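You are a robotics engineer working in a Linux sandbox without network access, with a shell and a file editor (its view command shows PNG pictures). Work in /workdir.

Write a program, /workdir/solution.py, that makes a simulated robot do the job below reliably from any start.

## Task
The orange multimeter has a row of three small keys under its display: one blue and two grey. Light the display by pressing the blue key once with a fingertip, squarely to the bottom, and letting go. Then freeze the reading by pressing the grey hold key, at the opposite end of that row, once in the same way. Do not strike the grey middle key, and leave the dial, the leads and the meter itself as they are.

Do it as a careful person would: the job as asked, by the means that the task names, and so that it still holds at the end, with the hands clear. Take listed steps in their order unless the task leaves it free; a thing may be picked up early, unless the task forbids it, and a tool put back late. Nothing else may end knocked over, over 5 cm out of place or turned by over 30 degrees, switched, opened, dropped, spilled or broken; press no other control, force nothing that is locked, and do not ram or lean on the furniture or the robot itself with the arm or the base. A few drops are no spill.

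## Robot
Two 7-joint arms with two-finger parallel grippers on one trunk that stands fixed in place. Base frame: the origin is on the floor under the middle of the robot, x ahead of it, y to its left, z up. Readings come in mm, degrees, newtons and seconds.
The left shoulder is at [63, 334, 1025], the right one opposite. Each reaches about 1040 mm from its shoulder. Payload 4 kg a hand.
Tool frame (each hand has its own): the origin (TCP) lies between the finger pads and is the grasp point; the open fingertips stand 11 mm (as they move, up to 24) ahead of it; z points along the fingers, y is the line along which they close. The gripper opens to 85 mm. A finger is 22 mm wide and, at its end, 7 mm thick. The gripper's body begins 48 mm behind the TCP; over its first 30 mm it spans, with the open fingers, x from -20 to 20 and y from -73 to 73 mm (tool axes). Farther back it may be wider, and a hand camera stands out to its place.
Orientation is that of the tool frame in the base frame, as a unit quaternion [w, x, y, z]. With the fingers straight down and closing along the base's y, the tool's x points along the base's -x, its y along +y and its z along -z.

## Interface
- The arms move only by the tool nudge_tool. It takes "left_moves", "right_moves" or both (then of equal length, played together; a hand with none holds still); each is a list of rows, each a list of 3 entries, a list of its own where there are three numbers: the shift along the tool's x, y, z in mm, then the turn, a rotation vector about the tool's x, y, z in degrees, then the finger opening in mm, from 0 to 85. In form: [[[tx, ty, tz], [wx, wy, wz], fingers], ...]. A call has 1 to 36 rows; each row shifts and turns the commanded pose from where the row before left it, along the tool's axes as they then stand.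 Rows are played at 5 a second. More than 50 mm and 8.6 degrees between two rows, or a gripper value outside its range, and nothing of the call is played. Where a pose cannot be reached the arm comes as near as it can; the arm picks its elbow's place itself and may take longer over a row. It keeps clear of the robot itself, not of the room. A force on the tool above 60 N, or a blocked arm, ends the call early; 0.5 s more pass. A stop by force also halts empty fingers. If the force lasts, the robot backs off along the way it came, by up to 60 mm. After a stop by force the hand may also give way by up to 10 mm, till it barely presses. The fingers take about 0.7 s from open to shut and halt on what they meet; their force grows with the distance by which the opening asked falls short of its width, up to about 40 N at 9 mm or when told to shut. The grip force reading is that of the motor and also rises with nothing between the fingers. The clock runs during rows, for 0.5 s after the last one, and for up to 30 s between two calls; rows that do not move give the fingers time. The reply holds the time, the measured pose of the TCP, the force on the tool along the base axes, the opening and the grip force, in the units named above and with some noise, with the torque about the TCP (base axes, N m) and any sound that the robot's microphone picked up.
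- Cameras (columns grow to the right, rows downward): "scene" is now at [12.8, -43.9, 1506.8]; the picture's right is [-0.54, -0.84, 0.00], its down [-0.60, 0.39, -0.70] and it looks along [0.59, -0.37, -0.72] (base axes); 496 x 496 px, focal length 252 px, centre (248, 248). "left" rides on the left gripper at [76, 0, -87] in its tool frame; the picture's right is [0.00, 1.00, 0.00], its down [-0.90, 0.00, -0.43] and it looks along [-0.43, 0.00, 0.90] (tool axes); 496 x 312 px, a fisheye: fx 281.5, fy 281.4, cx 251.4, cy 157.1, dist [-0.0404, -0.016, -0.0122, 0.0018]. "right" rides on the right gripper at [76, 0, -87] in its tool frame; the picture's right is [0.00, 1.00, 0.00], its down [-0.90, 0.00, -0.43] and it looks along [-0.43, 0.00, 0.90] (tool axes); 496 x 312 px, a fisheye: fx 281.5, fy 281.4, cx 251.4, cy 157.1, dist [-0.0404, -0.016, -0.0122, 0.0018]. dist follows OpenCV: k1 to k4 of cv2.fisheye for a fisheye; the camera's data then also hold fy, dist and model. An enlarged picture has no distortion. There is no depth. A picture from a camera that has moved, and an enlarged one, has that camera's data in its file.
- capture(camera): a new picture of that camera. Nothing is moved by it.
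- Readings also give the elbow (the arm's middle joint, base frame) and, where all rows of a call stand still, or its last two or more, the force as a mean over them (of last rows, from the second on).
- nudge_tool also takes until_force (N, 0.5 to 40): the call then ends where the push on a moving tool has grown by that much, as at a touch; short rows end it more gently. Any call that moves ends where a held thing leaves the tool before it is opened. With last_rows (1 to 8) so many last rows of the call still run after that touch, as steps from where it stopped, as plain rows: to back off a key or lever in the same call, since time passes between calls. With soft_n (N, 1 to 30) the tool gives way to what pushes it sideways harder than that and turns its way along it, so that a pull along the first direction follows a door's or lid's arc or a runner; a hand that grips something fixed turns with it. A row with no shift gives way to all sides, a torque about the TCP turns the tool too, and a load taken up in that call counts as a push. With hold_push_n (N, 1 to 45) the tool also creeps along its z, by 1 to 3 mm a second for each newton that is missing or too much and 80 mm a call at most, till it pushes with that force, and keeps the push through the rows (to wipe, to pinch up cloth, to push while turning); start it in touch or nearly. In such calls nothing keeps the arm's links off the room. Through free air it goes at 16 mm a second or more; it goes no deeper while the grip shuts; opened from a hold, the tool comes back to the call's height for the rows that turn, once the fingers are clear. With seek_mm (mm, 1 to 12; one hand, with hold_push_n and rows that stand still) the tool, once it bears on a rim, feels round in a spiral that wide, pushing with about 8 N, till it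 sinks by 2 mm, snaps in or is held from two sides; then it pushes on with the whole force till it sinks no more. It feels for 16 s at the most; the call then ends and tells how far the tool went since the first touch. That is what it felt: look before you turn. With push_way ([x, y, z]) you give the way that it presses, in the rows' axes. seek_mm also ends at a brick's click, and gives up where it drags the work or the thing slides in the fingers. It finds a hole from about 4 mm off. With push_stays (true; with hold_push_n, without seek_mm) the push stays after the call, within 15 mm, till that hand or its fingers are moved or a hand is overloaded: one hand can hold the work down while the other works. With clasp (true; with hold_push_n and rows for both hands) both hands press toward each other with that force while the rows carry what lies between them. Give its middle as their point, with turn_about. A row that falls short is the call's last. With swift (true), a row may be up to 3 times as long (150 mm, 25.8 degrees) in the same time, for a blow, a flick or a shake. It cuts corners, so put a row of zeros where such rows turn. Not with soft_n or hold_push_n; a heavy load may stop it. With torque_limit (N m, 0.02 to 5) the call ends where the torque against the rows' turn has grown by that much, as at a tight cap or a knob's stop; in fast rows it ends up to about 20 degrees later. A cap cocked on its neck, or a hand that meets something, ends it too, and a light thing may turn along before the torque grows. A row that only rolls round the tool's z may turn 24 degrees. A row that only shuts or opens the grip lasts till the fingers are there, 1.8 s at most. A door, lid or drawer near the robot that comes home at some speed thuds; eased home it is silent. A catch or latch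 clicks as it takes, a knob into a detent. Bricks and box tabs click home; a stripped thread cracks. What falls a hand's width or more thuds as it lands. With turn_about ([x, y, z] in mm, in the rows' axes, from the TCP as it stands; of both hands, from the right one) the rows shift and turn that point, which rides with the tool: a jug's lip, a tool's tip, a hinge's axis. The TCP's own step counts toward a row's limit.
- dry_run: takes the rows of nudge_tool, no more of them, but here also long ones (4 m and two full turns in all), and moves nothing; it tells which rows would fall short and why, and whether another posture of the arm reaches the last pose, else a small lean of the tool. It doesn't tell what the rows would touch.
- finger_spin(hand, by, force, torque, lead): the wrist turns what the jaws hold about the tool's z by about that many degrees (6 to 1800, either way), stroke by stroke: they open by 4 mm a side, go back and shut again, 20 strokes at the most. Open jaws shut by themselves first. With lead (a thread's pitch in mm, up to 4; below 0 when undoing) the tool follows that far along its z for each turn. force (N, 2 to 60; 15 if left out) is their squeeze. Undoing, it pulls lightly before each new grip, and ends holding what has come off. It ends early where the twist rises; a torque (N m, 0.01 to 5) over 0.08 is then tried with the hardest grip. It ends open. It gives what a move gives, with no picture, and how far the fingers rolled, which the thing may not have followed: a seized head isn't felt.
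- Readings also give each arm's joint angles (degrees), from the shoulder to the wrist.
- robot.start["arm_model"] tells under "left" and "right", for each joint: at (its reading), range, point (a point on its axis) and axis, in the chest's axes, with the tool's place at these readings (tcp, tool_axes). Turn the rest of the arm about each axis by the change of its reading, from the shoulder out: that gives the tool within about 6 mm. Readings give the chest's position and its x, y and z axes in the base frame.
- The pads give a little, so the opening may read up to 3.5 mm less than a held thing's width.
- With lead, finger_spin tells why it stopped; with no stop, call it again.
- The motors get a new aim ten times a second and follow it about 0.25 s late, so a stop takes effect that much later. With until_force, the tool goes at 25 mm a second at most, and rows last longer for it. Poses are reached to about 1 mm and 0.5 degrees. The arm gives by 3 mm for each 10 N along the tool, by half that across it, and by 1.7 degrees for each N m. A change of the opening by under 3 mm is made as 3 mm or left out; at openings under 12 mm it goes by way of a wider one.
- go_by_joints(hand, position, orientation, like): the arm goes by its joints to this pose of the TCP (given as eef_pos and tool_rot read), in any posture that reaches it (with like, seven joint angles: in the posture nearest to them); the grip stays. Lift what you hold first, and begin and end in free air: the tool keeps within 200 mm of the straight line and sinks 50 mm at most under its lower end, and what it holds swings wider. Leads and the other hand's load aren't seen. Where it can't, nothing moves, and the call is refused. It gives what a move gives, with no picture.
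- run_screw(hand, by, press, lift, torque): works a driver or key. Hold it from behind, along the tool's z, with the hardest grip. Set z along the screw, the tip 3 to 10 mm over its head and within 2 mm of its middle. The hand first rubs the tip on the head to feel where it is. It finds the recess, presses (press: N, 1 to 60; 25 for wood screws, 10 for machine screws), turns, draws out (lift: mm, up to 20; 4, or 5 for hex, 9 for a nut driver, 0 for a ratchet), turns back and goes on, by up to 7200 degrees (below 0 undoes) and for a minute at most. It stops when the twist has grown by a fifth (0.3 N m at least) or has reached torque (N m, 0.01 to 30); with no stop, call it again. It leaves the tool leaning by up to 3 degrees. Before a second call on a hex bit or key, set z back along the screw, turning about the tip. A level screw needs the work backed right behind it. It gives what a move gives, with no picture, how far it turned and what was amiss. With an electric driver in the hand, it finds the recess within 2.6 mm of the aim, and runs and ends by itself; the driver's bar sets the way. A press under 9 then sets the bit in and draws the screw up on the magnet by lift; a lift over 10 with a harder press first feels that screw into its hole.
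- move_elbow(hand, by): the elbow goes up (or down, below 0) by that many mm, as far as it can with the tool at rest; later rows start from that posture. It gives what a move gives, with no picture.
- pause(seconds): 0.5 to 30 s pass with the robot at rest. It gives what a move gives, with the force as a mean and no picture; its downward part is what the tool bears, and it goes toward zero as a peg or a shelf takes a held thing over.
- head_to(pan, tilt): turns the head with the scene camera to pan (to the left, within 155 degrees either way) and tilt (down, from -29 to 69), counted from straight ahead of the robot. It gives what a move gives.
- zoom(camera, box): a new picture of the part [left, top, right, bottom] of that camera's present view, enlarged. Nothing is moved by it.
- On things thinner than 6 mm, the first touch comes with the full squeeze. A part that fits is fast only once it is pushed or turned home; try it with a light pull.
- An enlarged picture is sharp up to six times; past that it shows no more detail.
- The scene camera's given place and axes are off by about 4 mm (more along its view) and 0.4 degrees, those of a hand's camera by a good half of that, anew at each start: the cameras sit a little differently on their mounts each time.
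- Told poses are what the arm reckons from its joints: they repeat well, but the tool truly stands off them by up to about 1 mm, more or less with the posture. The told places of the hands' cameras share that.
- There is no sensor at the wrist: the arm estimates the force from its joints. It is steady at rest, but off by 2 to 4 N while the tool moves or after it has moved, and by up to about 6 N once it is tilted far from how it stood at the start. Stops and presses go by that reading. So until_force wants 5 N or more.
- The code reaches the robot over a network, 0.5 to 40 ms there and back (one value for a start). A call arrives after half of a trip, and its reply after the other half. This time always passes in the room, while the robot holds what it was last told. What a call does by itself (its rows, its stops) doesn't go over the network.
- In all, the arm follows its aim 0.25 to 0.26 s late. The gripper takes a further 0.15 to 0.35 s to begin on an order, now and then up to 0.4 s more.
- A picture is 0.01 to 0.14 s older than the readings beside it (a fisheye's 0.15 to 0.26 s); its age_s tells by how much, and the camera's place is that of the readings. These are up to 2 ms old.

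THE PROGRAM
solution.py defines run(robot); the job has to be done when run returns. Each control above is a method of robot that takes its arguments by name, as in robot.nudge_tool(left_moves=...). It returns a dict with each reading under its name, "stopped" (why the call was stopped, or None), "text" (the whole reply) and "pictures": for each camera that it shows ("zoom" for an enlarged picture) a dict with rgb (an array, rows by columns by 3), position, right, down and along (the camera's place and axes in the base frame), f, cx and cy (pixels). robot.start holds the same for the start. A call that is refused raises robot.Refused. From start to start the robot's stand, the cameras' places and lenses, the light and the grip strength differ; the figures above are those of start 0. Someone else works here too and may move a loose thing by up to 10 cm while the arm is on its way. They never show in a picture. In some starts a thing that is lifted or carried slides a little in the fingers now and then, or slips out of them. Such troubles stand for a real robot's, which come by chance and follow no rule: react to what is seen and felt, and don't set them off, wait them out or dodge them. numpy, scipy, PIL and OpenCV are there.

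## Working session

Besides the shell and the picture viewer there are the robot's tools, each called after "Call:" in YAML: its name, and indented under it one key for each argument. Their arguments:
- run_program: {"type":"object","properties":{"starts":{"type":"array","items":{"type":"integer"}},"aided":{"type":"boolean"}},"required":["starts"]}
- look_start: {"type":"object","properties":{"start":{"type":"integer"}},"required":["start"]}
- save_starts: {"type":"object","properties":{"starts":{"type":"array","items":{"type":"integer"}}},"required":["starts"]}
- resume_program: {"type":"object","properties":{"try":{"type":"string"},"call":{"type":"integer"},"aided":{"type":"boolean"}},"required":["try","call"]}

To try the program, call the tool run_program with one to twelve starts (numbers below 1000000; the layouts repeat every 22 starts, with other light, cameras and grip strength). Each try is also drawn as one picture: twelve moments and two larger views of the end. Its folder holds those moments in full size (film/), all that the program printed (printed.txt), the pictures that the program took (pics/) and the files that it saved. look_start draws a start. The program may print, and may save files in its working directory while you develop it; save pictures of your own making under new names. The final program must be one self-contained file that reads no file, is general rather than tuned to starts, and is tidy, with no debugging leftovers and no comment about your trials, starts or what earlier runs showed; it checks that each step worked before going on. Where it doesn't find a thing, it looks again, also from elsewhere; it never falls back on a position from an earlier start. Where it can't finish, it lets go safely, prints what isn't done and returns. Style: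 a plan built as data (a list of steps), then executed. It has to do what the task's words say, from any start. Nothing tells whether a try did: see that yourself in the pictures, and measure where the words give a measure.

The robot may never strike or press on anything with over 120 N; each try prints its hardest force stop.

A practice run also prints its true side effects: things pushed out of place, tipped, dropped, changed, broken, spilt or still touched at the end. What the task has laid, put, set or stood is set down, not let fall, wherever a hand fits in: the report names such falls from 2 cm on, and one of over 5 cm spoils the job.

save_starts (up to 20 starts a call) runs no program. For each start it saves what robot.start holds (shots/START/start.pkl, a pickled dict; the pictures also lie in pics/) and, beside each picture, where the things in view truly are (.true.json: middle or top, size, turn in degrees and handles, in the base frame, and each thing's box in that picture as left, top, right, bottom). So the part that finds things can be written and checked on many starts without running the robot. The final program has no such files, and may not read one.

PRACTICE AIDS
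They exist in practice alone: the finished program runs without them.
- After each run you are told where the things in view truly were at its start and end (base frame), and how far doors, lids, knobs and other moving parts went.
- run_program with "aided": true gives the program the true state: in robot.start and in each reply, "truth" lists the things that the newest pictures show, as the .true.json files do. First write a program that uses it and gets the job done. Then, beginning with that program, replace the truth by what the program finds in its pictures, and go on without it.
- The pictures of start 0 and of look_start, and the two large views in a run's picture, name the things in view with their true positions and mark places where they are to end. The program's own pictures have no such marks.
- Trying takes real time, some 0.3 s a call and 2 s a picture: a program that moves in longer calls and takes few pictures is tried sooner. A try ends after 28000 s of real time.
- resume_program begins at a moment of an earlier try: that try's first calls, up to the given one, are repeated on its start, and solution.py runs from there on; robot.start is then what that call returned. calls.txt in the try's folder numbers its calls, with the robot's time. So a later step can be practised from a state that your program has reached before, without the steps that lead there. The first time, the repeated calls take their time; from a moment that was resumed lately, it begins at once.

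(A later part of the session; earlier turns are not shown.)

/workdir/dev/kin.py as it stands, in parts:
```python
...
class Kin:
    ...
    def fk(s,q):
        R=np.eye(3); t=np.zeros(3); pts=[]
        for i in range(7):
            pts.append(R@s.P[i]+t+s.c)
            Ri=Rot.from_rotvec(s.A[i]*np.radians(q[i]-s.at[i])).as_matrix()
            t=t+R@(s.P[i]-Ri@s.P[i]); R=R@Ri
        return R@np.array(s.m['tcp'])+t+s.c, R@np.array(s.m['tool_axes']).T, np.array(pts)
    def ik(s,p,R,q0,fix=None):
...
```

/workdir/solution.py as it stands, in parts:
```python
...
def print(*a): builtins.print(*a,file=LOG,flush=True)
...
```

```bash
cd /workdir; python - <<'E'
import pickle,cv2,numpy as np
rows=[]
for s in (1,6):
    o=pickle.load(open(f'runs/007_start{s}/out.pkl','rb'))
    ims=[o[k]['pictures']['zoom']['rgb'][:,:,::-1] for k in ('start_left','start_right','start_scene','far','finger','hoverL','nearL','nearH')]
    print([i.shape for i in ims])
    ims=[cv2.resize(cv2.copyMakeBorder(i,0,496-i.shape[0],0,496-i.shape[1],0),(400,400),interpolation=cv2.INTER_AREA) for i in ims]
    rows+= [np.hstack(ims[:4]),np.hstack(ims[4:])]
cv2.imwrite('dev/t.png',np.vstack(rows))
E
```

```text
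[(496, 496, 3), (496, 496, 3), (496, 496, 3), (496, 496, 3), (496, 496, 3), (496, 496, 3), (496, 496, 3), (496, 496, 3)]
[(496, 496, 3), (496, 496, 3), (496, 496, 3), (496, 496, 3), (496, 496, 3), (496, 496, 3), (496, 496, 3), (496, 496, 3)]
```

View /workdir/dev/t.png

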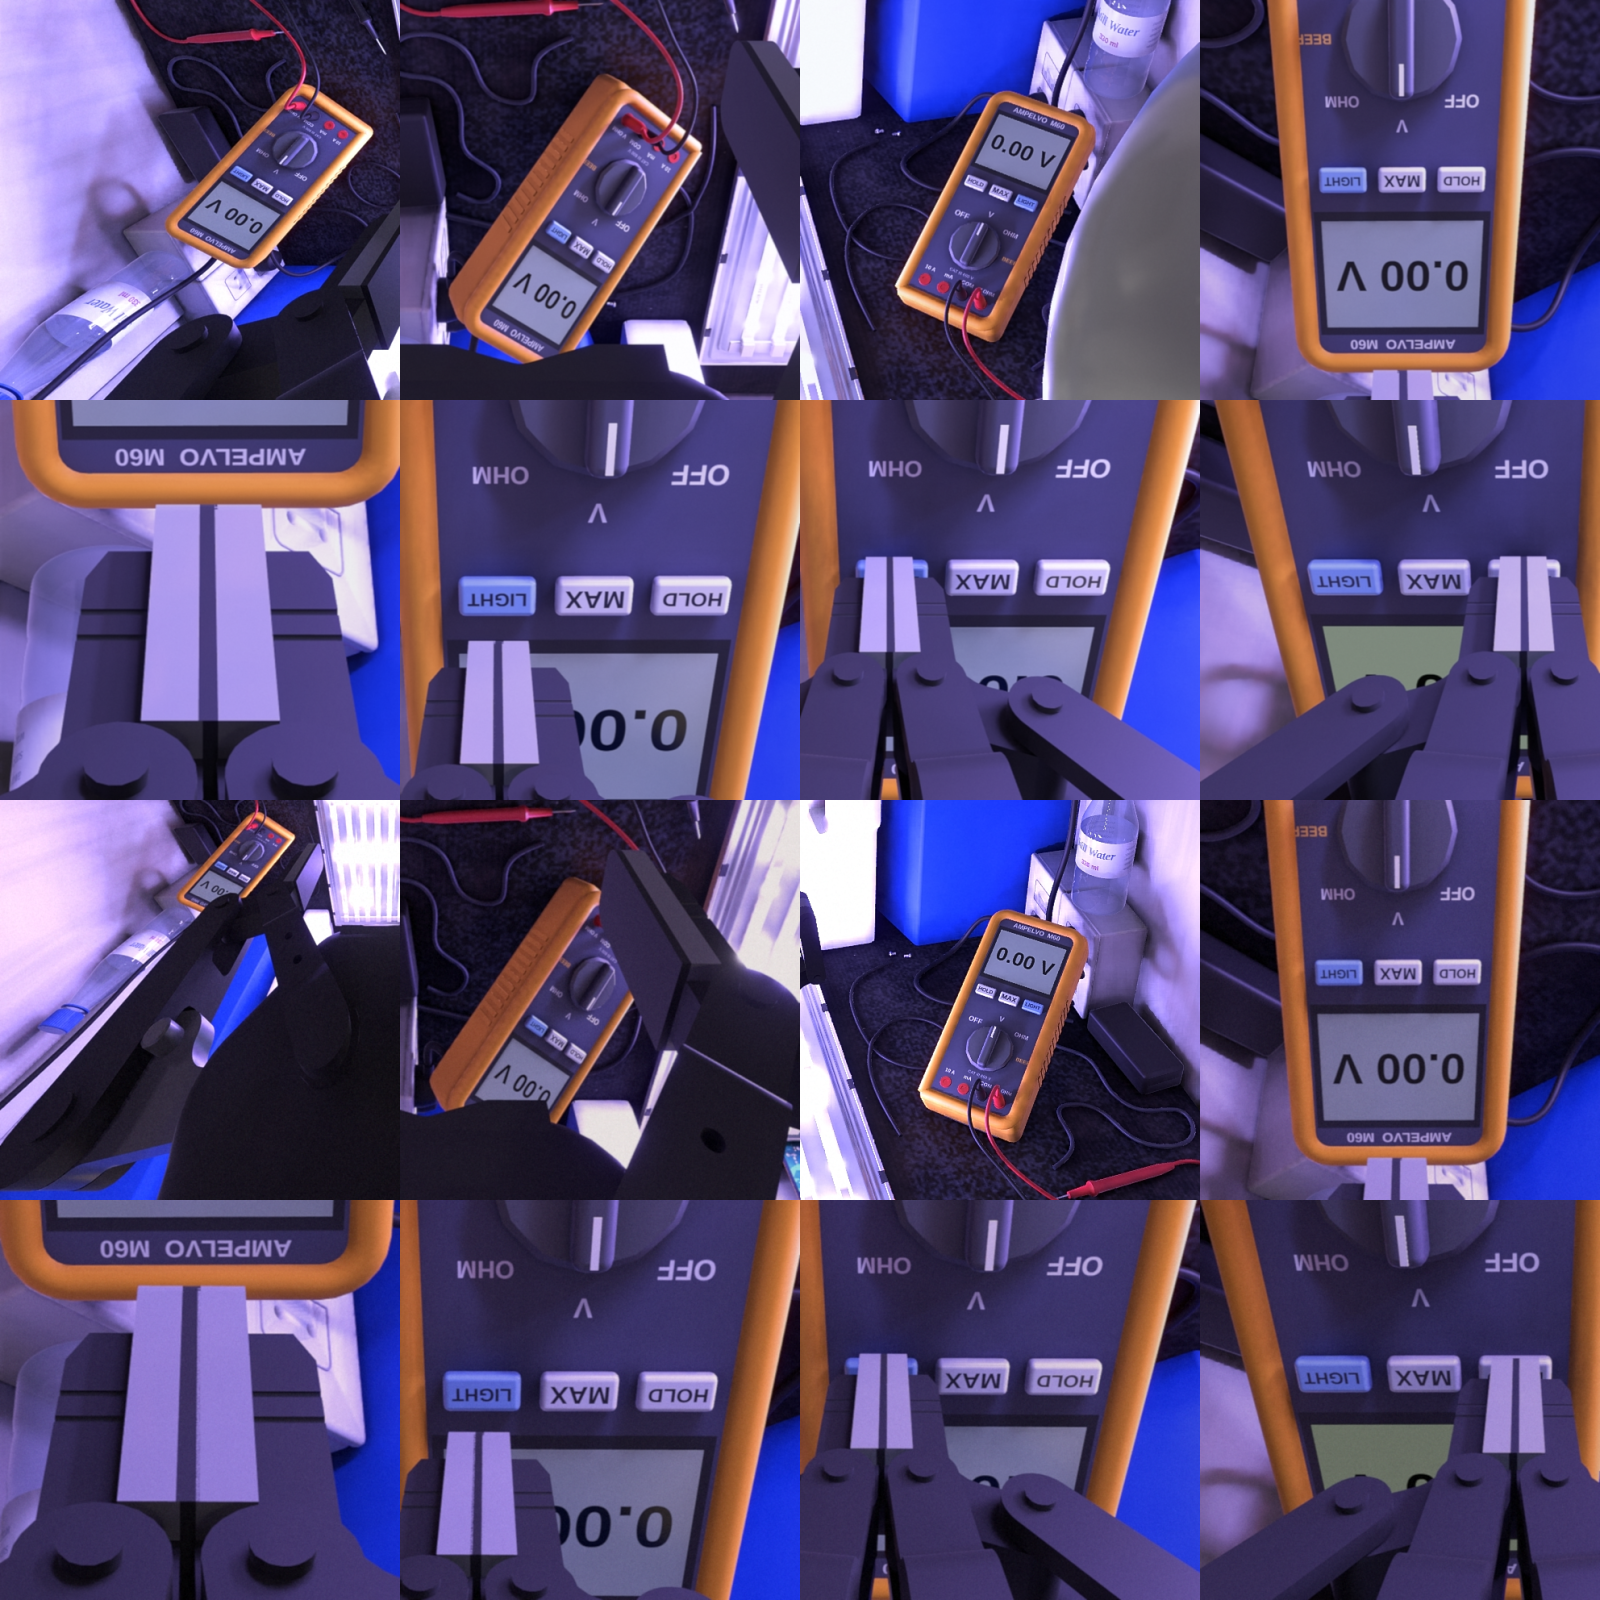

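```bash
cd /workdir; cat > dev/geo.py <<'E'
import pickle,cv2,numpy as np
from scipy.spatial.transform import Rotation as Rot
from scipy.optimize import least_squares
np.set_printoptions(suppress=True,precision=2,linewidth=200)
def unit(v): v=np.asarray(v,float); return v/np.linalg.norm(v)
def proj(p,X):
    d=np.asarray(X)-p['position']; v=d@np.array([p['right'],p['down'],p['along']]).T
    return v[...,:2]/v[...,2:]*p['f']+[p['cx'],p['cy']]
def rect(p,O,U,V,ur,vr,s):
    u=np.arange(ur[0],ur[1],1/s); v=np.arange(vr[0],vr[1],1/s)
    X=O+u[None,:,None]*U+v[:,None,None]*V
    m=proj(p,X).astype(np.float32)
    return cv2.remap(p['rgb'],m[...,0],m[...,1],cv2.INTER_LINEAR)
def grid(im,ur,vr,s,step=10):
    im=im[:,:,::-1].copy()
    for u in range(int(np.ceil(ur[0]/step))*step,ur[1],step): x=int((u-ur[0])*s); im[::3,x]=(0,255,0); cv2.putText(im,str(u),(x+1,10),0,.35,(0,255,255))
    for v in range(int(np.ceil(vr[0]/step))*step,vr[1],step): y=int((v-vr[0])*s); im[y,::3]=(0,255,0); cv2.putText(im,str(v),(0,y-1),0,.35,(0,255,255))
    return im
if __name__=='__main__':
    z=unit([.35,-.33,-.88]); y=unit([.682,.731,0]); y=unit(y-z*(y@z)); x=np.cross(y,z)
    o=pickle.load(open('runs/007_start1/out.pkl','rb')); M=np.array([612,-307,882.])
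    ur,vr=(-55,55),(-50,90)
    ims=[grid(rect(o[k]['pictures']['zoom'],M,y,-x,ur,vr,5),ur,vr,5) for k in ('far','start_scene')]
    r=o['finger']; q=r['arm']['right_tool_rot']; R=Rot.from_quat([*q[1:],q[0]]).as_matrix(); P=np.array(r['arm']['right_eef_pos'])
    print(R.T@(r['pictures']['zoom']['position']-P))
    ims.append(grid(rect(r['pictures']['zoom'],P+R[:,0]*11,R[:,1],-R[:,2],(-20,20),(-40,30),10),(-20,20),(-40,30),10,5))
    cv2.imwrite('dev/t.png',np.hstack(ims))
    for k in o:
        p=o[k]['pictures'].get('zoom')
        if p: print(k,p['f'],p['cx'],p['cy'],p['along'],p.get('fy'))
E
python dev/geo.py
```

```text
[ 75.58   0.7  -87.6 ]
start_left 450.7 705.8 171.9 [ 0.43  0.   -0.9 ] None
start_right 743.4 140.7 -66.0 [ 0.43  0.   -0.9 ] None
start_scene 1256.8 17.7 372.0 [ 0.63 -0.13 -0.77] None
far 806.4 245.8 379.2 [ 0.59 -0.56 -0.58] None
finger 1468.5 249.9 -15.3 [ 0.59 -0.56 -0.58] None
hoverL 832.1 117.2 216.8 [ 0.59 -0.55 -0.59] None
nearL 644.1 106.5 131.0 [ 0.59 -0.55 -0.59] None
hoverH 834.9 390.0 218.3 [ 0.59 -0.56 -0.59] None
nearH 640.5 396.8 130.9 [ 0.59 -0.56 -0.58] None
end 801.3 247.4 376.9 [ 0.59 -0.56 -0.59] None
```

View /workdir/dev/t.png

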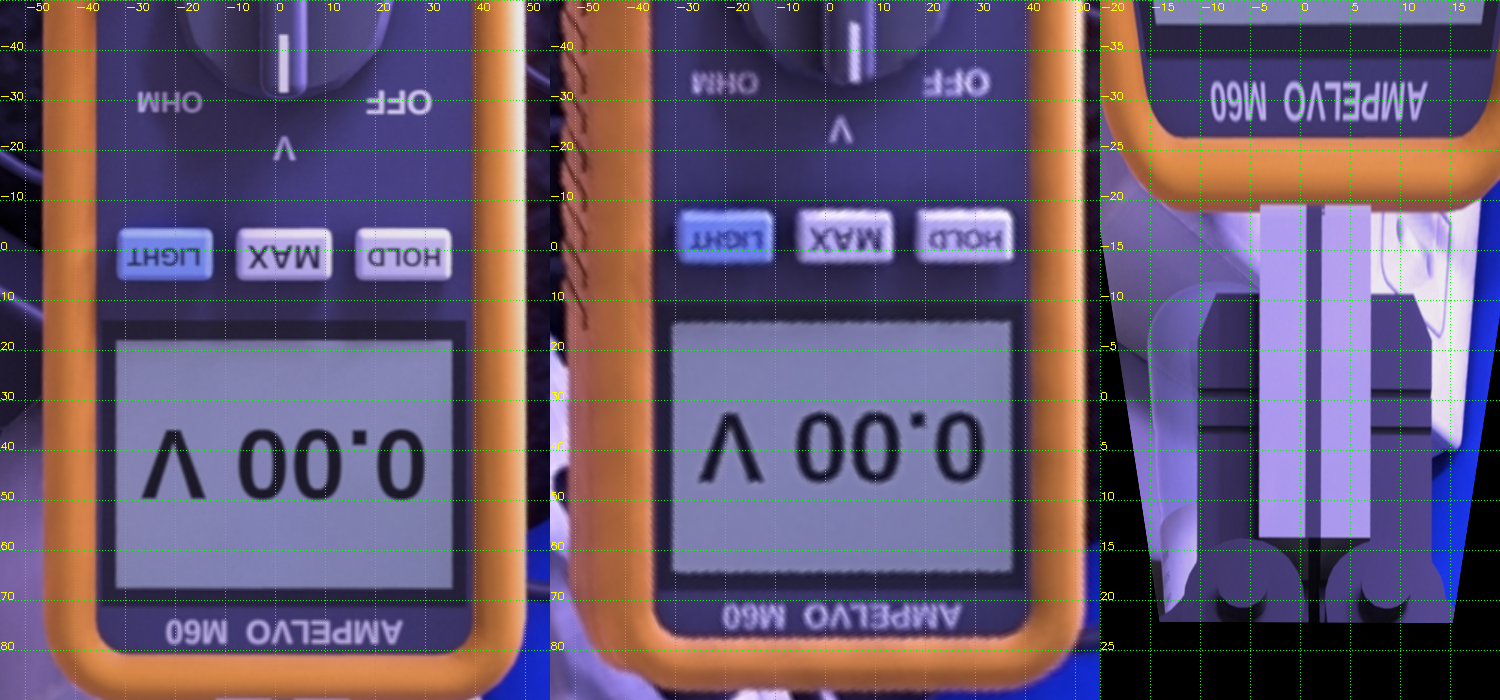

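```bash
cd /workdir; cat > dev/geo2.py <<'E'
from geo import *
for s in range(0,26,3):
    d=pickle.load(open(f'shots/{s}/start.pkl','rb'))
    out=[]
    for h in ('left','right'):
        q=d[h+'_tool_rot']; R=Rot.from_quat([*q[1:],q[0]]).as_matrix(); p=d['pictures'][h]
        out+=[R.T@(p['position']-d[h+'_eef_pos']),R.T@p['along']]
    print(s,*out)
for s in (1,6):
    o=pickle.load(open(f'runs/007_start{s}/out.pkl','rb'))
    for k in ('far','finger','hoverL','nearL','hoverH','nearH','end'):
        r=o[k]; q=r['arm']['right_tool_rot']; R=Rot.from_quat([*q[1:],q[0]]).as_matrix(); P=np.array(r['arm']['right_eef_pos']); p=r['pictures']['zoom']
        im=rect(p,P+R[:,0]*11,R[:,1],-R[:,2],(-20,20),(-40,30),10).astype(float)[...,1]
        prof=np.gradient(cv2.GaussianBlur(im[440:480].mean(0)[None],(0,0),1)[0]); l,rr=prof.argmax(),prof.argmin()
        c=im[:,[l+15,l+25,rr-15,rr-25]].mean(1); g=np.gradient(c)
        print(s,k,R.T@(p['position']-P),l/10-20,rr/10-20,'bottom',g[480:600].argmin()/10+8,'top',np.abs(g[150:260]).argmax()/10-25,r['arm']['right_gripper_width'],p['age_s'])
E
PYTHONPATH=dev python dev/geo2.py
```

```text
Traceback (most recent call last):
  File "/workdir/dev/geo2.py", line 1, in <module>
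    from geo import *
  File "/workdir/dev/geo.py", line 1, in <module>
    import pickle,cv2,numpy as np
ModuleNotFoundError: No module named 'cv2'
```

```bash
cd /workdir; echo $PYTHONPATH; python dev/geo2.py
```

```text
0 [ 74.6  -0.8 -87.1] [-0.43  0.    0.9 ] [ 75.2    0.02 -87.5 ] [-0.43  0.    0.9 ]
3 [ 75.45   1.3  -87.2 ] [-0.43  0.    0.9 ] [ 76.1   0.3 -87.9] [-0.43  0.    0.9 ]
6 [ 76.    -1.45 -87.6 ] [-0.43 -0.    0.9 ] [ 75.1  -0.3 -87.9] [-0.43 -0.    0.9 ]
9 [ 76.87  -0.17 -86.95] [-0.43 -0.    0.9 ] [ 76.1  -0.5 -87.9] [-0.43 -0.    0.9 ]
12 [ 74.3   -0.55 -87.  ] [-0.43  0.    0.9 ] [ 75.5    0.35 -87.8 ] [-0.43  0.    0.9 ]
15 [ 74.4  -0.2 -87.2] [-0.43 -0.    0.9 ] [ 75.13   0.37 -87.65] [-0.43  0.    0.9 ]
18 [ 76.7  -0.4 -87.2] [-0.43 -0.    0.9 ] [ 75.9  -0.5 -87.6] [-0.43  0.    0.9 ]
21 [ 75.16  -1.35 -87.1 ] [-0.43  0.    0.9 ] [ 75.07  -0.63 -87.85] [-0.43  0.    0.9 ]
24 [ 74.9   -0.85 -87.1 ] [-0.43  0.    0.9 ] [ 75.02   0.4  -87.85] [-0.43 -0.    0.9 ]
1 far [ 75.64   0.77 -87.63] -20.0 -20.0 bottom 8.0 top -19.8 0.0 0.184
1 finger [ 75.58   0.7  -87.6 ] -4.1 0.5 bottom 13.7 top -19.6 0.0 0.18
1 hoverL [ 75.92   0.53 -87.74] -4.4 6.899999999999999 bottom 13.2 top -20.4 0.0 0.173
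1 nearL [ 75.77   0.79 -87.74] -4.199999999999999 7.0 bottom 13.6 top -20.0 0.0 0.166
1 hoverH [ 75.32   0.75 -87.97] -4.1 7.100000000000001 bottom 14.2 top -19.2 0.0 0.161
1 nearH [ 75.06   0.47 -87.91] -4.5 0.5 bottom 14.5 top -18.6 0.0 0.154
1 end [ 75.64   0.63 -87.98] -20.0 -20.0 bottom 8.0 top -19.8 0.0 0.165
6 far [ 74.89  -0.01 -87.78] -20.0 -20.0 bottom 8.0 top -23.9 0.0 0.203
6 finger [ 74.89  -0.01 -87.78] -7.0 -2.1999999999999993 bottom 12.8 top -21.5 0.0 0.2
6 hoverL [ 74.5    0.08 -87.61] -7.1 4.300000000000001 bottom 12.9 top -21.3 0.0 0.198
6 nearL [ 74.38  -0.31 -87.41] -7.4 4.100000000000001 bottom 12.8 top -21.4 0.0 0.218
6 hoverH [ 75.12  -0.08 -87.26] -7.1 13.0 bottom 12.2 top -22.0 0.0 0.203
6 nearH [ 74.88  -0.01 -87.06] -7.300000000000001 15.100000000000001 bottom 12.1 top -23.6 0.0 0.199
6 end [ 74.73   0.14 -87.18] -20.0 -20.0 bottom 8.0 top -24.5 0.0 0.203
```

```bash
cd /workdir; cat > dev/main.py <<'E'
"""Light the multimeter's display with its blue key, then freeze the reading with its hold key.

The meter's face is found from the outlines of its display and keys. The right hand's shut
fingertips are set square to it and pushed in until the key clicks, then on to its bottom.
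Lengths are in mm, angles in degrees, forces in N.
"""
from dataclasses import dataclass

import cv2
import numpy as np
from scipy.ndimage import gaussian_filter1d, map_coordinates
from scipy.optimize import least_squares
from scipy.spatial.transform import Rotation


@dataclass(frozen=True)
class Patch:
    """A light rectangle on a dark ground, parallel to the xy plane of its frame."""
    centre: tuple
    half: tuple
    height: float = 0.0

    def grid(self, part, count):
        """Points spread evenly over the given part of its length and width."""
        span = np.linspace(-part, part, count)
        return self.centre + np.array([(u, v, 0) for u in span for v in span]) * (*self.half, 0)

    def corners(self):
        """Its corners, in order around it."""
        return self.grid(1, 2)[[0, 1, 3, 2]]


# Face frame: origin on top of the middle key, x toward the dial, y along the row, z inward.
DISPLAY = Patch((-42.0, 0.0, 3.0), (25.0, 34.0))
KEYS = [Patch((0.0, y, 0.0), (5.0, 9.5), 3.0) for y in (-24.0, 0.0, 24.0)]
MIDDLE = 1

# The side of the shut finger pads that the hand camera sees; its x runs along the fingers.
PAD_PLACE, PAD_TURN = (11.0, 0.0, 0.0), (0.0, -90.0, 0.0)
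PADS = Patch((3.5, 0.0, 0.0), (16.7, 5.6))
FINGERTIP = np.array([0.0, 0.0, 24.0])

# Places of the fingertip in the face frame, and its heights over a key on the way down.
VIEW = np.array([-20.0, 0.0, -130.0])
OTHER_VIEWS = [VIEW + shift for shift in ((0, 0, -70), (-60, 0, -70), (0, 70, -70))]
HOVER, NEAR = 40.0, 7.0

STEP = 1.0              # advance between two listens for the click
FOLLOW_THROUGH = 3.0    # advance after the click
CLICK_TO_BOTTOM = 1.6   # measured way past the click that shows the key to be at its bottom
DEEPEST_CLICK = 6.0     # how far under the key's expected top the click is still waited for
FIRM_PUSH = 7.0         # more than a key takes; the meter is not pushed harder
GUARD_FORCE = 12.0      # ends a free move that meets something
IDLE_CLEARANCE = 450.0  # how far to the left of the keys the idle hand waits
ATTEMPTS = 4

# Elbow-up postures of the right arm, for a shoulder that is bent forward or backward.
ELBOW_UP = {True: (35, 30, 30, 85, 10, 55, 0), False: (-145, -30, -150, 85, 10, 55, 0)}


class Trouble(Exception):
    """A step cannot be finished."""


class Displaced(Trouble):
    """The way to a key is not as it was seen; the key has not been pressed."""


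# ---------------------------------------------------------------- geometry

@dataclass(frozen=True)
class Frame:
    """An origin and three axes (columns) in the base frame."""
    origin: np.ndarray
    axes: np.ndarray

    def to_base(self, local):
        return self.origin + np.asarray(local) @ self.axes.T

    def to_local(self, point):
        return (point - self.origin) @ self.axes

    def moved(self, shift=(0, 0, 0), turn=(0, 0, 0)):
        """This frame shifted along and turned about its own axes."""
        turn = Rotation.from_rotvec(turn, degrees=True).as_matrix()
        return Frame(self.to_base(shift), self.axes @ turn)

    def way_to(self, other):
        """The shift and turn, in this frame's axes, that lead to the other frame."""
        turn = Rotation.from_matrix(self.axes.T @ other.axes).as_rotvec(degrees=True)
        return self.to_local(other.origin), turn

    def is_near(self, other, distance, angle):
        shift, turn = self.way_to(other)
        return np.linalg.norm(shift) <= distance and np.linalg.norm(turn) <= angle


def tool_at(model, chest, angles):
    """The tool frame of an arm at the given joint angles."""
    frame = chest
    for point, axis, change in zip(model["point"], model["axis"], angles - np.array(model["at"])):
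        turn = np.array(axis) / np.linalg.norm(axis) * change
        frame = frame.moved(point, turn).moved(-np.array(point))
    return Frame(frame.to_base(model["tcp"]), frame.axes @ np.array(model["tool_axes"]).T)


def angles_for(model, chest, goal, like):
    """Joint angles that reach the goal, near the given posture but with any wrist roll."""
    def misses(angles):
        shift, turn = tool_at(model, chest, angles).way_to(goal)
        return np.r_[shift, 5 * turn, 0.02 * (angles - like)[:6]]

    fits = [least_squares(misses, [*like[:6], roll]) for roll in (-90.0, 90.0)]
    return (min(fits, key=lambda fit: fit.cost).x + 180) % 360 - 180


# ---------------------------------------------------------------- vision

class Picture:
    """A camera picture with the geometry to look up points of the room in it."""

    def __init__(self, data):
        self.rgb = np.asarray(data["rgb"], np.float32)
        self.light = np.log(self.rgb[..., 1:].mean(axis=2) + 10)
        axes = np.array([data["right"], data["down"], data["along"]], float).T
        self.eye = Frame(np.array(data["position"], float), Rotation.from_matrix(axes).as_matrix())
        self.focal = np.array([data["f"], data.get("fy", data["f"])], float)
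        self.centre = np.array([data["cx"], data["cy"]], float)
        self.fisheye = data["dist"] if data.get("model") == "fisheye" else None

    def project(self, points):
        local = self.eye.to_local(points)
        if self.fisheye is None:
            return local[..., :2] / local[..., 2:] * self.focal + self.centre
        radius = np.linalg.norm(local[..., :2], axis=-1, keepdims=True) + 1e-9
        angle = np.arctan2(radius, local[..., 2:])
        bent = angle * np.polyval([*self.fisheye[::-1], 1], angle ** 2)
        return local[..., :2] / radius * bent * self.focal + self.centre

    def sample(self, plane, points):
        """Values of one picture plane at points of the room; NaN outside the picture."""
        pixels = np.moveaxis(self.project(points), -1, 0)[::-1] - 0.5
        return map_coordinates(plane, pixels, order=1, cval=np.nan)

    def colour(self, frame, patch):
        """The median red, green and blue of a patch."""
        points = frame.to_base(patch.grid(0.8, 15))
        return np.array([np.median(self.sample(self.rgb[..., c], points)) + 1 for c in range(3)])

    def box(self, pixels, margin):
        """A zoom box around some pixels, cut to the picture; None if too little is left."""
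        size = self.rgb.shape[1::-1]
        low = np.clip(pixels.min(axis=0) - margin, 0, size).astype(int)
        high = np.clip(pixels.max(axis=0) + margin, 0, size).astype(int)
        return [*low.tolist(), *high.tolist()] if min(high - low) >= 20 else None


@dataclass(frozen=True)
class Edge:
    """A point seen on an outline, with the place and the axis of that outline in its frame."""
    seen: np.ndarray
    place: np.ndarray
    axis: int


@dataclass(frozen=True)
class Sighting:
    """The meter as one picture shows it."""
    face: Frame
    blue: int
    lit: bool


def orange_boxes(picture):
    """Zoom boxes around the larger orange things in a picture, the most vivid first."""
    red, green, blue = cv2.split(cv2.GaussianBlur(picture.rgb, (0, 0), 0.8))
    orange = (red > 50) & (red > 1.35 * blue) & (red > 1.2 * green) & (green > 0.9 * blue)
    joined = cv2.dilate(orange.astype(np.uint8), np.ones((7, 7), np.uint8))
    count, labels = cv2.connectedComponents(joined)
    blobs = [blob for n in range(1, count) if (blob := orange & (labels == n)).sum() >= 60]
    blobs.sort(key=lambda blob: -np.mean(red[blob] / (green[blob] + blue[blob])))
    boxes = [picture.box(np.argwhere(blob)[:, ::-1], 10) for blob in blobs[:3]]
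    return [box for box in boxes if box]


def light_quads(picture):
    """Corners of the four-sided light areas of a picture."""
    light = cv2.GaussianBlur(picture.light, (0, 0), 1.0)
    quads = []
    for level in np.arange(light.min(), light.max(), 0.12):
        outlines, tree = cv2.findContours((light > level).astype(np.uint8), cv2.RETR_CCOMP,
                                          cv2.CHAIN_APPROX_SIMPLE)
        for n, outline in enumerate(outlines):
            area = cv2.contourArea(outline)
            if area < 500 or tree[0, n, 3] >= 0:
                continue
            hull = cv2.convexHull(outline, clockwise=True)
            quad = cv2.approxPolyDP(hull, 0.03 * cv2.arcLength(hull, True), True)
            if len(quad) != 4 or area < 0.92 * cv2.contourArea(hull):
                continue
            quad = quad[:, 0] + 0.5
            if all(np.linalg.norm(quad.mean(axis=0) - other.mean(axis=0)) > 2 for other in quads):
                quads.append(quad)
    return quads


def display_guesses(picture):
    """Upward face frames that would explain a light quad as the display."""
    corners = DISPLAY.corners()
    for quad in light_quads(picture):
        for first in range(4):
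            rays = (np.roll(quad, first, axis=0) - picture.centre) / picture.focal
            _, turns, shifts, errors = cv2.solvePnPGeneric(corners, rays, np.eye(3), None,
                                                           flags=cv2.SOLVEPNP_IPPE)
            for turn, shift, error in zip(turns, shifts, errors):
                face = picture.eye.moved(shift.ravel(), np.degrees(turn.ravel()))
                if error.item() * shift[2, 0] < 2.0 and face.axes[2, 2] < -0.3:
                    yield face


def find_edges(picture, frame, patches, reach):
    """Light-to-dark edges within reach of the patches' outlines, and the share found."""
    eye = frame.to_local(picture.eye.origin)
    across = np.arange(-reach - 1, reach + 1, 0.1)
    stations = [(patch, axis, side, part) for patch in patches for axis in (0, 1)
                for side in (-1, 1) for part in (-0.55, 0, 0.55)]
    edges = []
    for patch, axis, side, part in stations:
        outward, along = side * np.eye(3)[axis], np.eye(3)[1 - axis] * patch.half[1 - axis]
        place = patch.centre + outward * patch.half[axis] + along * part
        if (eye - place) @ outward > 0:
            place[2] += patch.height
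        line = place + np.outer(across, outward)
        band = line[:, None] + np.outer(np.linspace(-0.2, 0.2, 9), along)
        profile = picture.sample(picture.light, frame.to_base(band)).mean(axis=1)
        at = 10 + np.argmin(gaussian_filter1d(profile, 3, order=1)[10:-10])
        if profile[at - 10] - profile[at + 10] > 0.2:
            edges.append(Edge(frame.to_base(line[at]), place, axis))
    return edges, len(edges) / len(stations)


def edge_misses(picture, frame, edges):
    """How far each seen edge lies off its outline, measured in the outline's plane."""
    eye = frame.to_local(picture.eye.origin)
    rays = frame.to_local(np.array([edge.seen for edge in edges])) - eye
    places = np.array([edge.place for edge in edges])
    hits = eye + rays * (places[:, 2:] - eye[2]) / rays[:, 2:]
    return (hits - places)[np.arange(len(edges)), [edge.axis for edge in edges]]


def fit_face(picture, face):
    """The face frame fitted to the display and keys, and the share of their outlines that fit."""
    for reach in (4.0, 2.0):
        edges, share = find_edges(picture, face, [DISPLAY, *KEYS], reach)
        if share < 0.7:
            return face, 0.0
        fit = least_squares(lambda x: edge_misses(picture, face.moved(x[:3], x[3:]), edges),
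                            np.zeros(6), loss="soft_l1", f_scale=0.2)
        face = face.moved(fit.x[:3], fit.x[3:])
    return face, share * np.mean(np.clip(1 - (fit.fun / 1.5) ** 2, 0, 1))


def blue_end(picture, face):
    """The index of the end key that is clearly bluer than the other two, or None."""
    colours = np.array([picture.colour(face, key) for key in KEYS])
    blueness = colours[:, 2] / colours[:, 0]
    for end in (0, 2):
        if blueness[end] > 1.15 * np.delete(blueness, end).max():
            return end
    return None


def find_meter(picture):
    """The meter in an undistorted picture, or None."""
    fits = [fit_face(picture, guess) for guess in display_guesses(picture)]
    face, quality = max(fits, key=lambda fit: fit[1], default=(None, 0.0))
    blue = blue_end(picture, face) if quality >= 0.75 else None
    if blue is None:
        return None
    tint = picture.colour(face, DISPLAY) / picture.colour(face, KEYS[MIDDLE])
    return Sighting(face, blue, bool(tint[1] > 1.25 * tint[2]))


def find_shift(picture, frame, patches, reach):
    """How far the patches are seen off their places, in their plane; None if they are not there."""
    edges, share = find_edges(picture, frame, patches, reach)
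    if share < 0.6:
        return None
    misses = edge_misses(picture, frame, edges)
    axes = np.array([edge.axis for edge in edges])
    shift = np.array([np.median(misses[axes == 0]), np.median(misses[axes == 1]), 0.0])
    return shift if share * np.mean(abs(misses - shift[axes]) < 1.0) >= 0.6 else None
E
cat > dev/ev1.py <<'E'
from main import *
import pickle,json,glob,time
np.set_printoptions(suppress=True,precision=2,linewidth=200)
for s in range(26):
    d=pickle.load(open(f'shots/{s}/start.pkl','rb')); out=[]
    for c in ('left','right','scene'):
        T={t['name']:t for t in json.load(open(f'shots/{s}/pics/000_{c}.true.json'))['things']}
        P=Picture(d['pictures'][c]); u=P.project(np.array(T['multimeter max key']['centre']))
        bs=orange_boxes(P); hit=[i for i,b in enumerate(bs) if b[0]<u[0]<b[2] and b[1]<u[1]<b[3]]
        out.append(f"{c} n={len(bs)} hit={hit} {bs[hit[0]] if hit else ''}")
    print(s,' | '.join(out))
def unit(v): v=np.asarray(v,float); return v/np.linalg.norm(v)
z=unit([.35,-.33,-.88]); y=unit([.682,.731,0]); y=unit(y-z*(y@z)); R=np.c_[np.cross(y,z),y,z]
for s,M in ((1,[612,-307,882.]),(6,[712,-357,882.])):
    o=pickle.load(open(f'runs/007_start{s}/out.pkl','rb')); F=Frame(np.array(M),R)
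    for k in ('start_left','start_right','start_scene','far','end'):
        P=Picture(o[k]['pictures']['zoom']); t=time.time(); m=find_meter(P); t=time.time()-t
        print(s,k,m and (F.way_to(m.face),m.blue,m.lit,fit_face(P,m.face)[1]),len(list(display_guesses(P))),round(t,2))
E
python dev/ev1.py
```

```text
0 left n=2 hit=[0] [12, 128, 121, 268] | right n=2 hit=[0] [227, 214, 340, 312] | scene n=2 hit=[0] [190, 188, 243, 261]
1 left n=2 hit=[0] [18, 111, 122, 243] | right n=2 hit=[0] [214, 205, 341, 312] | scene n=2 hit=[0] [256, 196, 315, 266]
2 left n=2 hit=[0] [0, 104, 105, 248] | right n=2 hit=[]  | scene n=2 hit=[0] [233, 197, 271, 266]
3 left n=2 hit=[0] [47, 156, 148, 273] | right n=2 hit=[0] [237, 183, 352, 312] | scene n=3 hit=[0] [232, 276, 278, 335]
4 left n=2 hit=[0] [25, 107, 132, 239] | right n=2 hit=[0] [226, 153, 363, 301] | scene n=2 hit=[0] [263, 233, 324, 305]
5 left n=2 hit=[0] [12, 99, 131, 249] | right n=2 hit=[0] [227, 171, 351, 305] | scene n=2 hit=[0] [189, 220, 245, 295]
6 left n=2 hit=[0] [19, 137, 135, 271] | right n=2 hit=[0, 1] [238, 200, 350, 312] | scene n=2 hit=[0] [257, 265, 308, 327]
7 left n=2 hit=[0] [11, 70, 141, 231] | right n=2 hit=[0] [215, 215, 347, 312] | scene n=2 hit=[0] [201, 262, 252, 331]
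8 left n=2 hit=[0] [49, 132, 160, 262] | right n=2 hit=[0] [212, 180, 353, 312] | scene n=2 hit=[] 
9 left n=2 hit=[0] [43, 106, 160, 245] | right n=2 hit=[0] [201, 214, 339, 312] | scene n=2 hit=[1] [246, 198, 291, 272]
10 left n=2 hit=[0] [7, 105, 133, 266] | right n=2 hit=[0] [190, 186, 309, 310] | scene n=2 hit=[0] [249, 265, 310, 340]
11 left n=2 hit=[0] [42, 107, 157, 246] | right n=2 hit=[0] [199, 201, 334, 312] | scene n=3 hit=[0] [250, 219, 308, 290]
12 left n=2 hit=[0] [0, 104, 108, 253] | right n=3 hit=[0, 1] [215, 181, 348, 312] | scene n=1 hit=[] 
13 left n=2 hit=[0] [0, 71, 124, 230] | right n=1 hit=[0] [210, 152, 358, 310] | scene n=2 hit=[0] [239, 219, 293, 286]
14 left n=2 hit=[0] [53, 133, 163, 263] | right n=2 hit=[0] [212, 214, 331, 312] | scene n=2 hit=[0] [208, 202, 253, 265]
15 left n=2 hit=[0] [49, 130, 159, 262] | right n=2 hit=[0] [232, 176, 354, 309] | scene n=2 hit=[0] [209, 240, 259, 307]
16 left n=2 hit=[0] [0, 102, 107, 242] | right n=1 hit=[0] [222, 137, 369, 298] | scene n=2 hit=[0] [214, 196, 274, 274]
17 left n=2 hit=[0] [0, 104, 105, 251] | right n=2 hit=[0] [199, 211, 324, 312] | scene n=2 hit=[0] [207, 214, 243, 279]
18 left n=2 hit=[0] [37, 129, 143, 258] | right n=2 hit=[0] [232, 174, 351, 306] | scene n=3 hit=[0] [267, 201, 327, 265]
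19 left n=3 hit=[0] [0, 107, 97, 251] | right n=2 hit=[]  | scene n=1 hit=[] 
20 left n=2 hit=[0] [54, 131, 165, 262] | right n=2 hit=[0] [206, 214, 330, 312] | scene n=2 hit=[0] [260, 200, 317, 266]
21 left n=2 hit=[0] [42, 130, 149, 259] | right n=2 hit=[0] [212, 206, 329, 312] | scene n=2 hit=[0] [204, 173, 254, 243]
22 left n=2 hit=[0] [14, 130, 124, 266] | right n=2 hit=[0] [189, 193, 317, 312] | scene n=2 hit=[0] [233, 235, 281, 294]
23 left n=2 hit=[0] [5, 70, 135, 233] | right n=2 hit=[0] [202, 204, 340, 312] | scene n=1 hit=[] 
24 left n=2 hit=[0] [6, 101, 125, 253] | right n=1 hit=[0] [218, 136, 360, 291] | scene n=2 hit=[0] [195, 202, 241, 266]
25 left n=2 hit=[0] [47, 155, 148, 273] | right n=2 hit=[0] [200, 190, 321, 312] | scene n=2 hit=[0] [224, 239, 270, 297]
1 start_left None 0 0.02
1 start_right None 0 0.01
1 start_scene None 0 0.02
1 far None 0 0.02
1 end None 0 0.02
6 start_left None 0 0.02
6 start_right None 0 0.02
6 start_scene None 0 0.02
6 far None 0 0.02
6 end None 0 0.02
```

```bash
cd /workdir; cat > dev/t.py <<'E'
from main import *
import pickle
o=pickle.load(open(f'runs/007_start1/out.pkl','rb'))
P=Picture(o['far']['pictures']['zoom'])
qs=light_quads(P); print(len(qs))
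for quad in qs:
    print(quad.tolist())
quad=max(qs,key=lambda q:cv2.contourArea(q.astype(np.float32)))
for first in range(4):
    rays = (np.roll(quad, first, axis=0) - P.centre) / P.focal
    _, turns, shifts, errors = cv2.solvePnPGeneric(DISPLAY.corners(), rays, np.eye(3), None,flags=cv2.SOLVEPNP_IPPE)
    for t,s,e in zip(turns,shifts,errors): print(first,np.degrees(t.ravel()),s.ravel(),e)
E
python dev/t.py
```

```text
17
[[0.5, 0.5], [0.5, 495.5], [495.5, 495.5], [495.5, 0.5]]
[[0.5, 48.5], [0.5, 495.5], [495.5, 495.5], [495.5, 0.5]]
[[352.5, 273.5], [151.5, 273.5], [156.5, 405.5], [344.5, 406.5]]
[[147.5, 209.5], [150.5, 238.5], [206.5, 236.5], [203.5, 207.5]]
[[119.5, 0.5], [101.5, 0.5], [109.5, 49.5], [120.5, 28.5]]
[[358.5, 459.5], [257.5, 458.5], [256.5, 495.5], [361.5, 495.5]]
[[433.5, 372.5], [413.5, 374.5], [392.5, 398.5], [418.5, 394.5]]
[[295.5, 208.5], [297.5, 237.5], [353.5, 235.5], [350.5, 205.5]]
[[280.5, 209.5], [224.5, 207.5], [222.5, 236.5], [276.5, 238.5]]
[[0.5, 411.5], [0.5, 475.5], [28.5, 462.5], [33.5, 432.5]]
[[495.5, 337.5], [392.5, 430.5], [372.5, 495.5], [495.5, 495.5]]
[[186.5, 464.5], [213.5, 495.5], [246.5, 495.5], [243.5, 459.5]]
[[0.5, 414.5], [0.5, 469.5], [20.5, 466.5], [29.5, 430.5]]
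[[495.5, 346.5], [452.5, 383.5], [389.5, 495.5], [495.5, 495.5]]
[[0.5, 308.5], [0.5, 402.5], [65.5, 422.5], [66.5, 349.5]]
[[0.5, 416.5], [0.5, 462.5], [17.5, 461.5], [24.5, 431.5]]
[[0.5, 308.5], [0.5, 400.5], [57.5, 409.5], [59.5, 355.5]]
0 [8.90632773e-05 2.62250631e-02 8.51733074e-02] [ 42.21008198 -17.41969469  83.8427919 ] [0.06705999]
0 [-0.00012597  0.03709275 -0.0748715 ] [42.20498948 -7.31603136 83.14160876] [0.08401591]
1 [ 108.3553606  -166.4472508   346.87712517] [-4.64081684 28.90073974 91.49067747] [0.51068333]
1 [-96.76999074  62.99621767 216.29028196] [ 5.09861916 28.9020872  91.46138644] [0.81362671]
2 [nan nan nan] [-41.79459246  -7.35858921  83.40318385] [nan]
2 [nan nan nan] [-41.78970905 -17.44978365  84.02772891] [nan]
3 [ 109.22499945  167.78312375 -352.53273501] [  5.06192893 -54.01433397  78.01275254] [0.33202404]
3 [ -96.82383947  -63.03127261 -214.64781296] [ -4.67772838 -54.00248266  77.96091936] [1.32241444]
```

```bash
cd /workdir; cat > dev/t.py <<'E'
from main import *
import pickle
o=pickle.load(open(f'runs/007_start1/out.pkl','rb'))
P=Picture(o['far']['pictures']['zoom'])
quad=light_quads(P)[2]
for fl in (cv2.SOLVEPNP_IPPE,cv2.SOLVEPNP_AP3P,cv2.SOLVEPNP_SQPNP):
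  for first in range(4):
    rays = (np.roll(quad, first, axis=0) - P.centre) / P.focal
    _, turns, shifts, errors = cv2.solvePnPGeneric(DISPLAY.corners(), rays, np.eye(3), None,flags=fl)
    for t,s,e in zip(turns,shifts,errors): print(fl,first,np.degrees(t.ravel()).round(),s.ravel().round(),e*s[2])
E
python dev/t.py
```

```text
6 0 [149. 129. 798.] [  1.  26. 270.] [8.50622656]
6 0 [-124. -117.  545.] [  2.  24. 303.] [64.61547954]
6 1 [nan nan nan] [-41. -10. 208.] [nan]
6 1 [nan nan nan] [-41. -11. 210.] [nan]
6 2 [-104.  110. -487.] [  2. -52. 267.] [41.31463377]
6 2 [  94. -109. -590.] [  2. -53. 298.] [74.36716937]
6 3 [ 0. -0.  0.] [ 43. -10. 210.] [11.52741464]
6 3 [0. 0. 1.] [ 43. -10. 207.] [11.67843997]
5 0 [ 18. -22.  89.] [  1.  26. 299.] [0.39130331]
5 0 [-31.  19.  84.] [  9.  20. 232.] [3.4973239]
5 1 [  8. -88. 154.] [-38.  -7. 231.] [3.267313]
5 1 [ -10.  -92. -148.] [-45. -14. 173.] [7.44560838]
5 2 [ 19.  20. -88.] [  2. -50. 261.] [0.21947803]
5 2 [-29.  -3. -85.] [  6. -54. 300.] [3.17712145]
5 3 [-53.  -8.  -3.] [ 40. -15. 243.] [5.3836915]
5 3 [67. -4.  4.] [ 46.  -3. 185.] [5.1781195]
8 0 [ 19. -20.  89.] [  2.  26. 297.] [0.13011495]
8 1 [  -0.   93. -154.] [-41.  -5. 209.] [1.97601421]
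8 2 [ 20.  19. -88.] [  2. -50. 262.] [0.1148048]
8 3 [62.  0.  0.] [ 43.  -5. 209.] [1.9743856]
```

```bash
cd /workdir; sed -i 's/cv2.SOLVEPNP_IPPE/cv2.SOLVEPNP_AP3P/' dev/main.py; python dev/ev1.py | tail -10
cat > dev/ba.py <<'E'
import main
from main import *
import pickle,glob,sys
np.set_printoptions(suppress=True,precision=2,linewidth=200)
views=[]
for f in glob.glob('runs/007_*/out.pkl'):
    o=pickle.load(open(f,'rb'))
    for k in ('start_left','start_right','start_scene','far','end'):
        P=Picture(o[k]['pictures']['zoom']); m=find_meter(P)
        if m: views.append((P,m.face,find_edges(P,m.face,[DISPLAY],2)[0],find_edges(P,m.face,KEYS,2)[0]))
print(len(views))
def res(x):
    g=x[:7]; out=[]
    for i,(P,F,ed,ek) in enumerate(views):
        F2=F.moved(x[7+6*i:10+6*i],x[10+6*i:13+6*i]); E=[]
        for e in ed:
            p=e.place.copy(); p[0]+=g[0]; p[2]+=g[1]; p[e.axis]+=np.sign(e.place[e.axis]-DISPLAY.centre[e.axis])*g[2+e.axis]; E.append(Edge(e.seen,p,e.axis))
        for e in ek:
            p=e.place.copy(); c=[0,24*round(p[1]/24)]; p[e.axis]+=np.sign(p[e.axis]-c[e.axis])*g[4+e.axis]; p[2]+=g[6]*(p[2]>1); E.append(Edge(e.seen,p,e.axis))
        out.append(edge_misses(P,F2,E))
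    return np.concatenate(out)
r=least_squares(res,np.zeros(7+6*len(views)),loss='soft_l1',f_scale=.2)
print('disp x,z,hx,hy; key hx,hy,h',r.x[:7],np.std(r.fun),np.median(abs(r.fun)))
print(np.sqrt(np.diag(np.linalg.inv(r.jac.T@r.jac)))[:7]*np.std(r.fun))
E
python dev/ba.py
```

```text
1 start_left ((array([-1.64, -0.15, -4.56]), array([-0.52, -1.51, -0.3 ])), 0, False, np.float64(0.994229383812571)) 2 0.05
1 start_right ((array([ 1.29, -2.34, -9.03]), array([0.84, 0.2 , 0.34])), 0, False, np.float64(0.8823802032351141)) 6 0.09
1 start_scene ((array([ 4.17,  2.5 , -5.3 ]), array([ 1.58, -1.13,  0.32])), 0, False, np.float64(0.9905346646784589)) 7 0.09
1 far ((array([-1.39,  1.91,  0.37]), array([-0.03, -1.99,  0.03])), 0, False, np.float64(0.9896683040820126)) 13 0.13
1 end ((array([-0.91,  2.11,  0.65]), array([ 0.  , -1.87, -0.01])), 0, True, np.float64(0.9895349618626946)) 12 0.12
6 start_left None 2 0.03
6 start_right None 0 0.02
6 start_scene ((array([ 5.77, -5.99, -5.13]), array([ 1.08, -1.11,  0.45])), 0, False, np.float64(0.9635601669098698)) 5 0.08
6 far ((array([ 0.43, -1.5 , -0.31]), array([ 0.15, -1.95,  0.34])), 0, False, np.float64(0.9887087754988176)) 8 0.09
6 end ((array([ 0.02, -0.71, -0.26]), array([ 0.04, -1.84,  0.26])), 0, True, np.float64(0.9890947082796974)) 13 0.11
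8
disp x,z,hx,hy; key hx,hy,h [-0.7   0.09 -0.14  0.13  0.22  0.19 -2.49] 0.16951772527696632 0.04537923946881239
[0.25 0.32 0.15 0.06 0.04 0.03 0.28]
```

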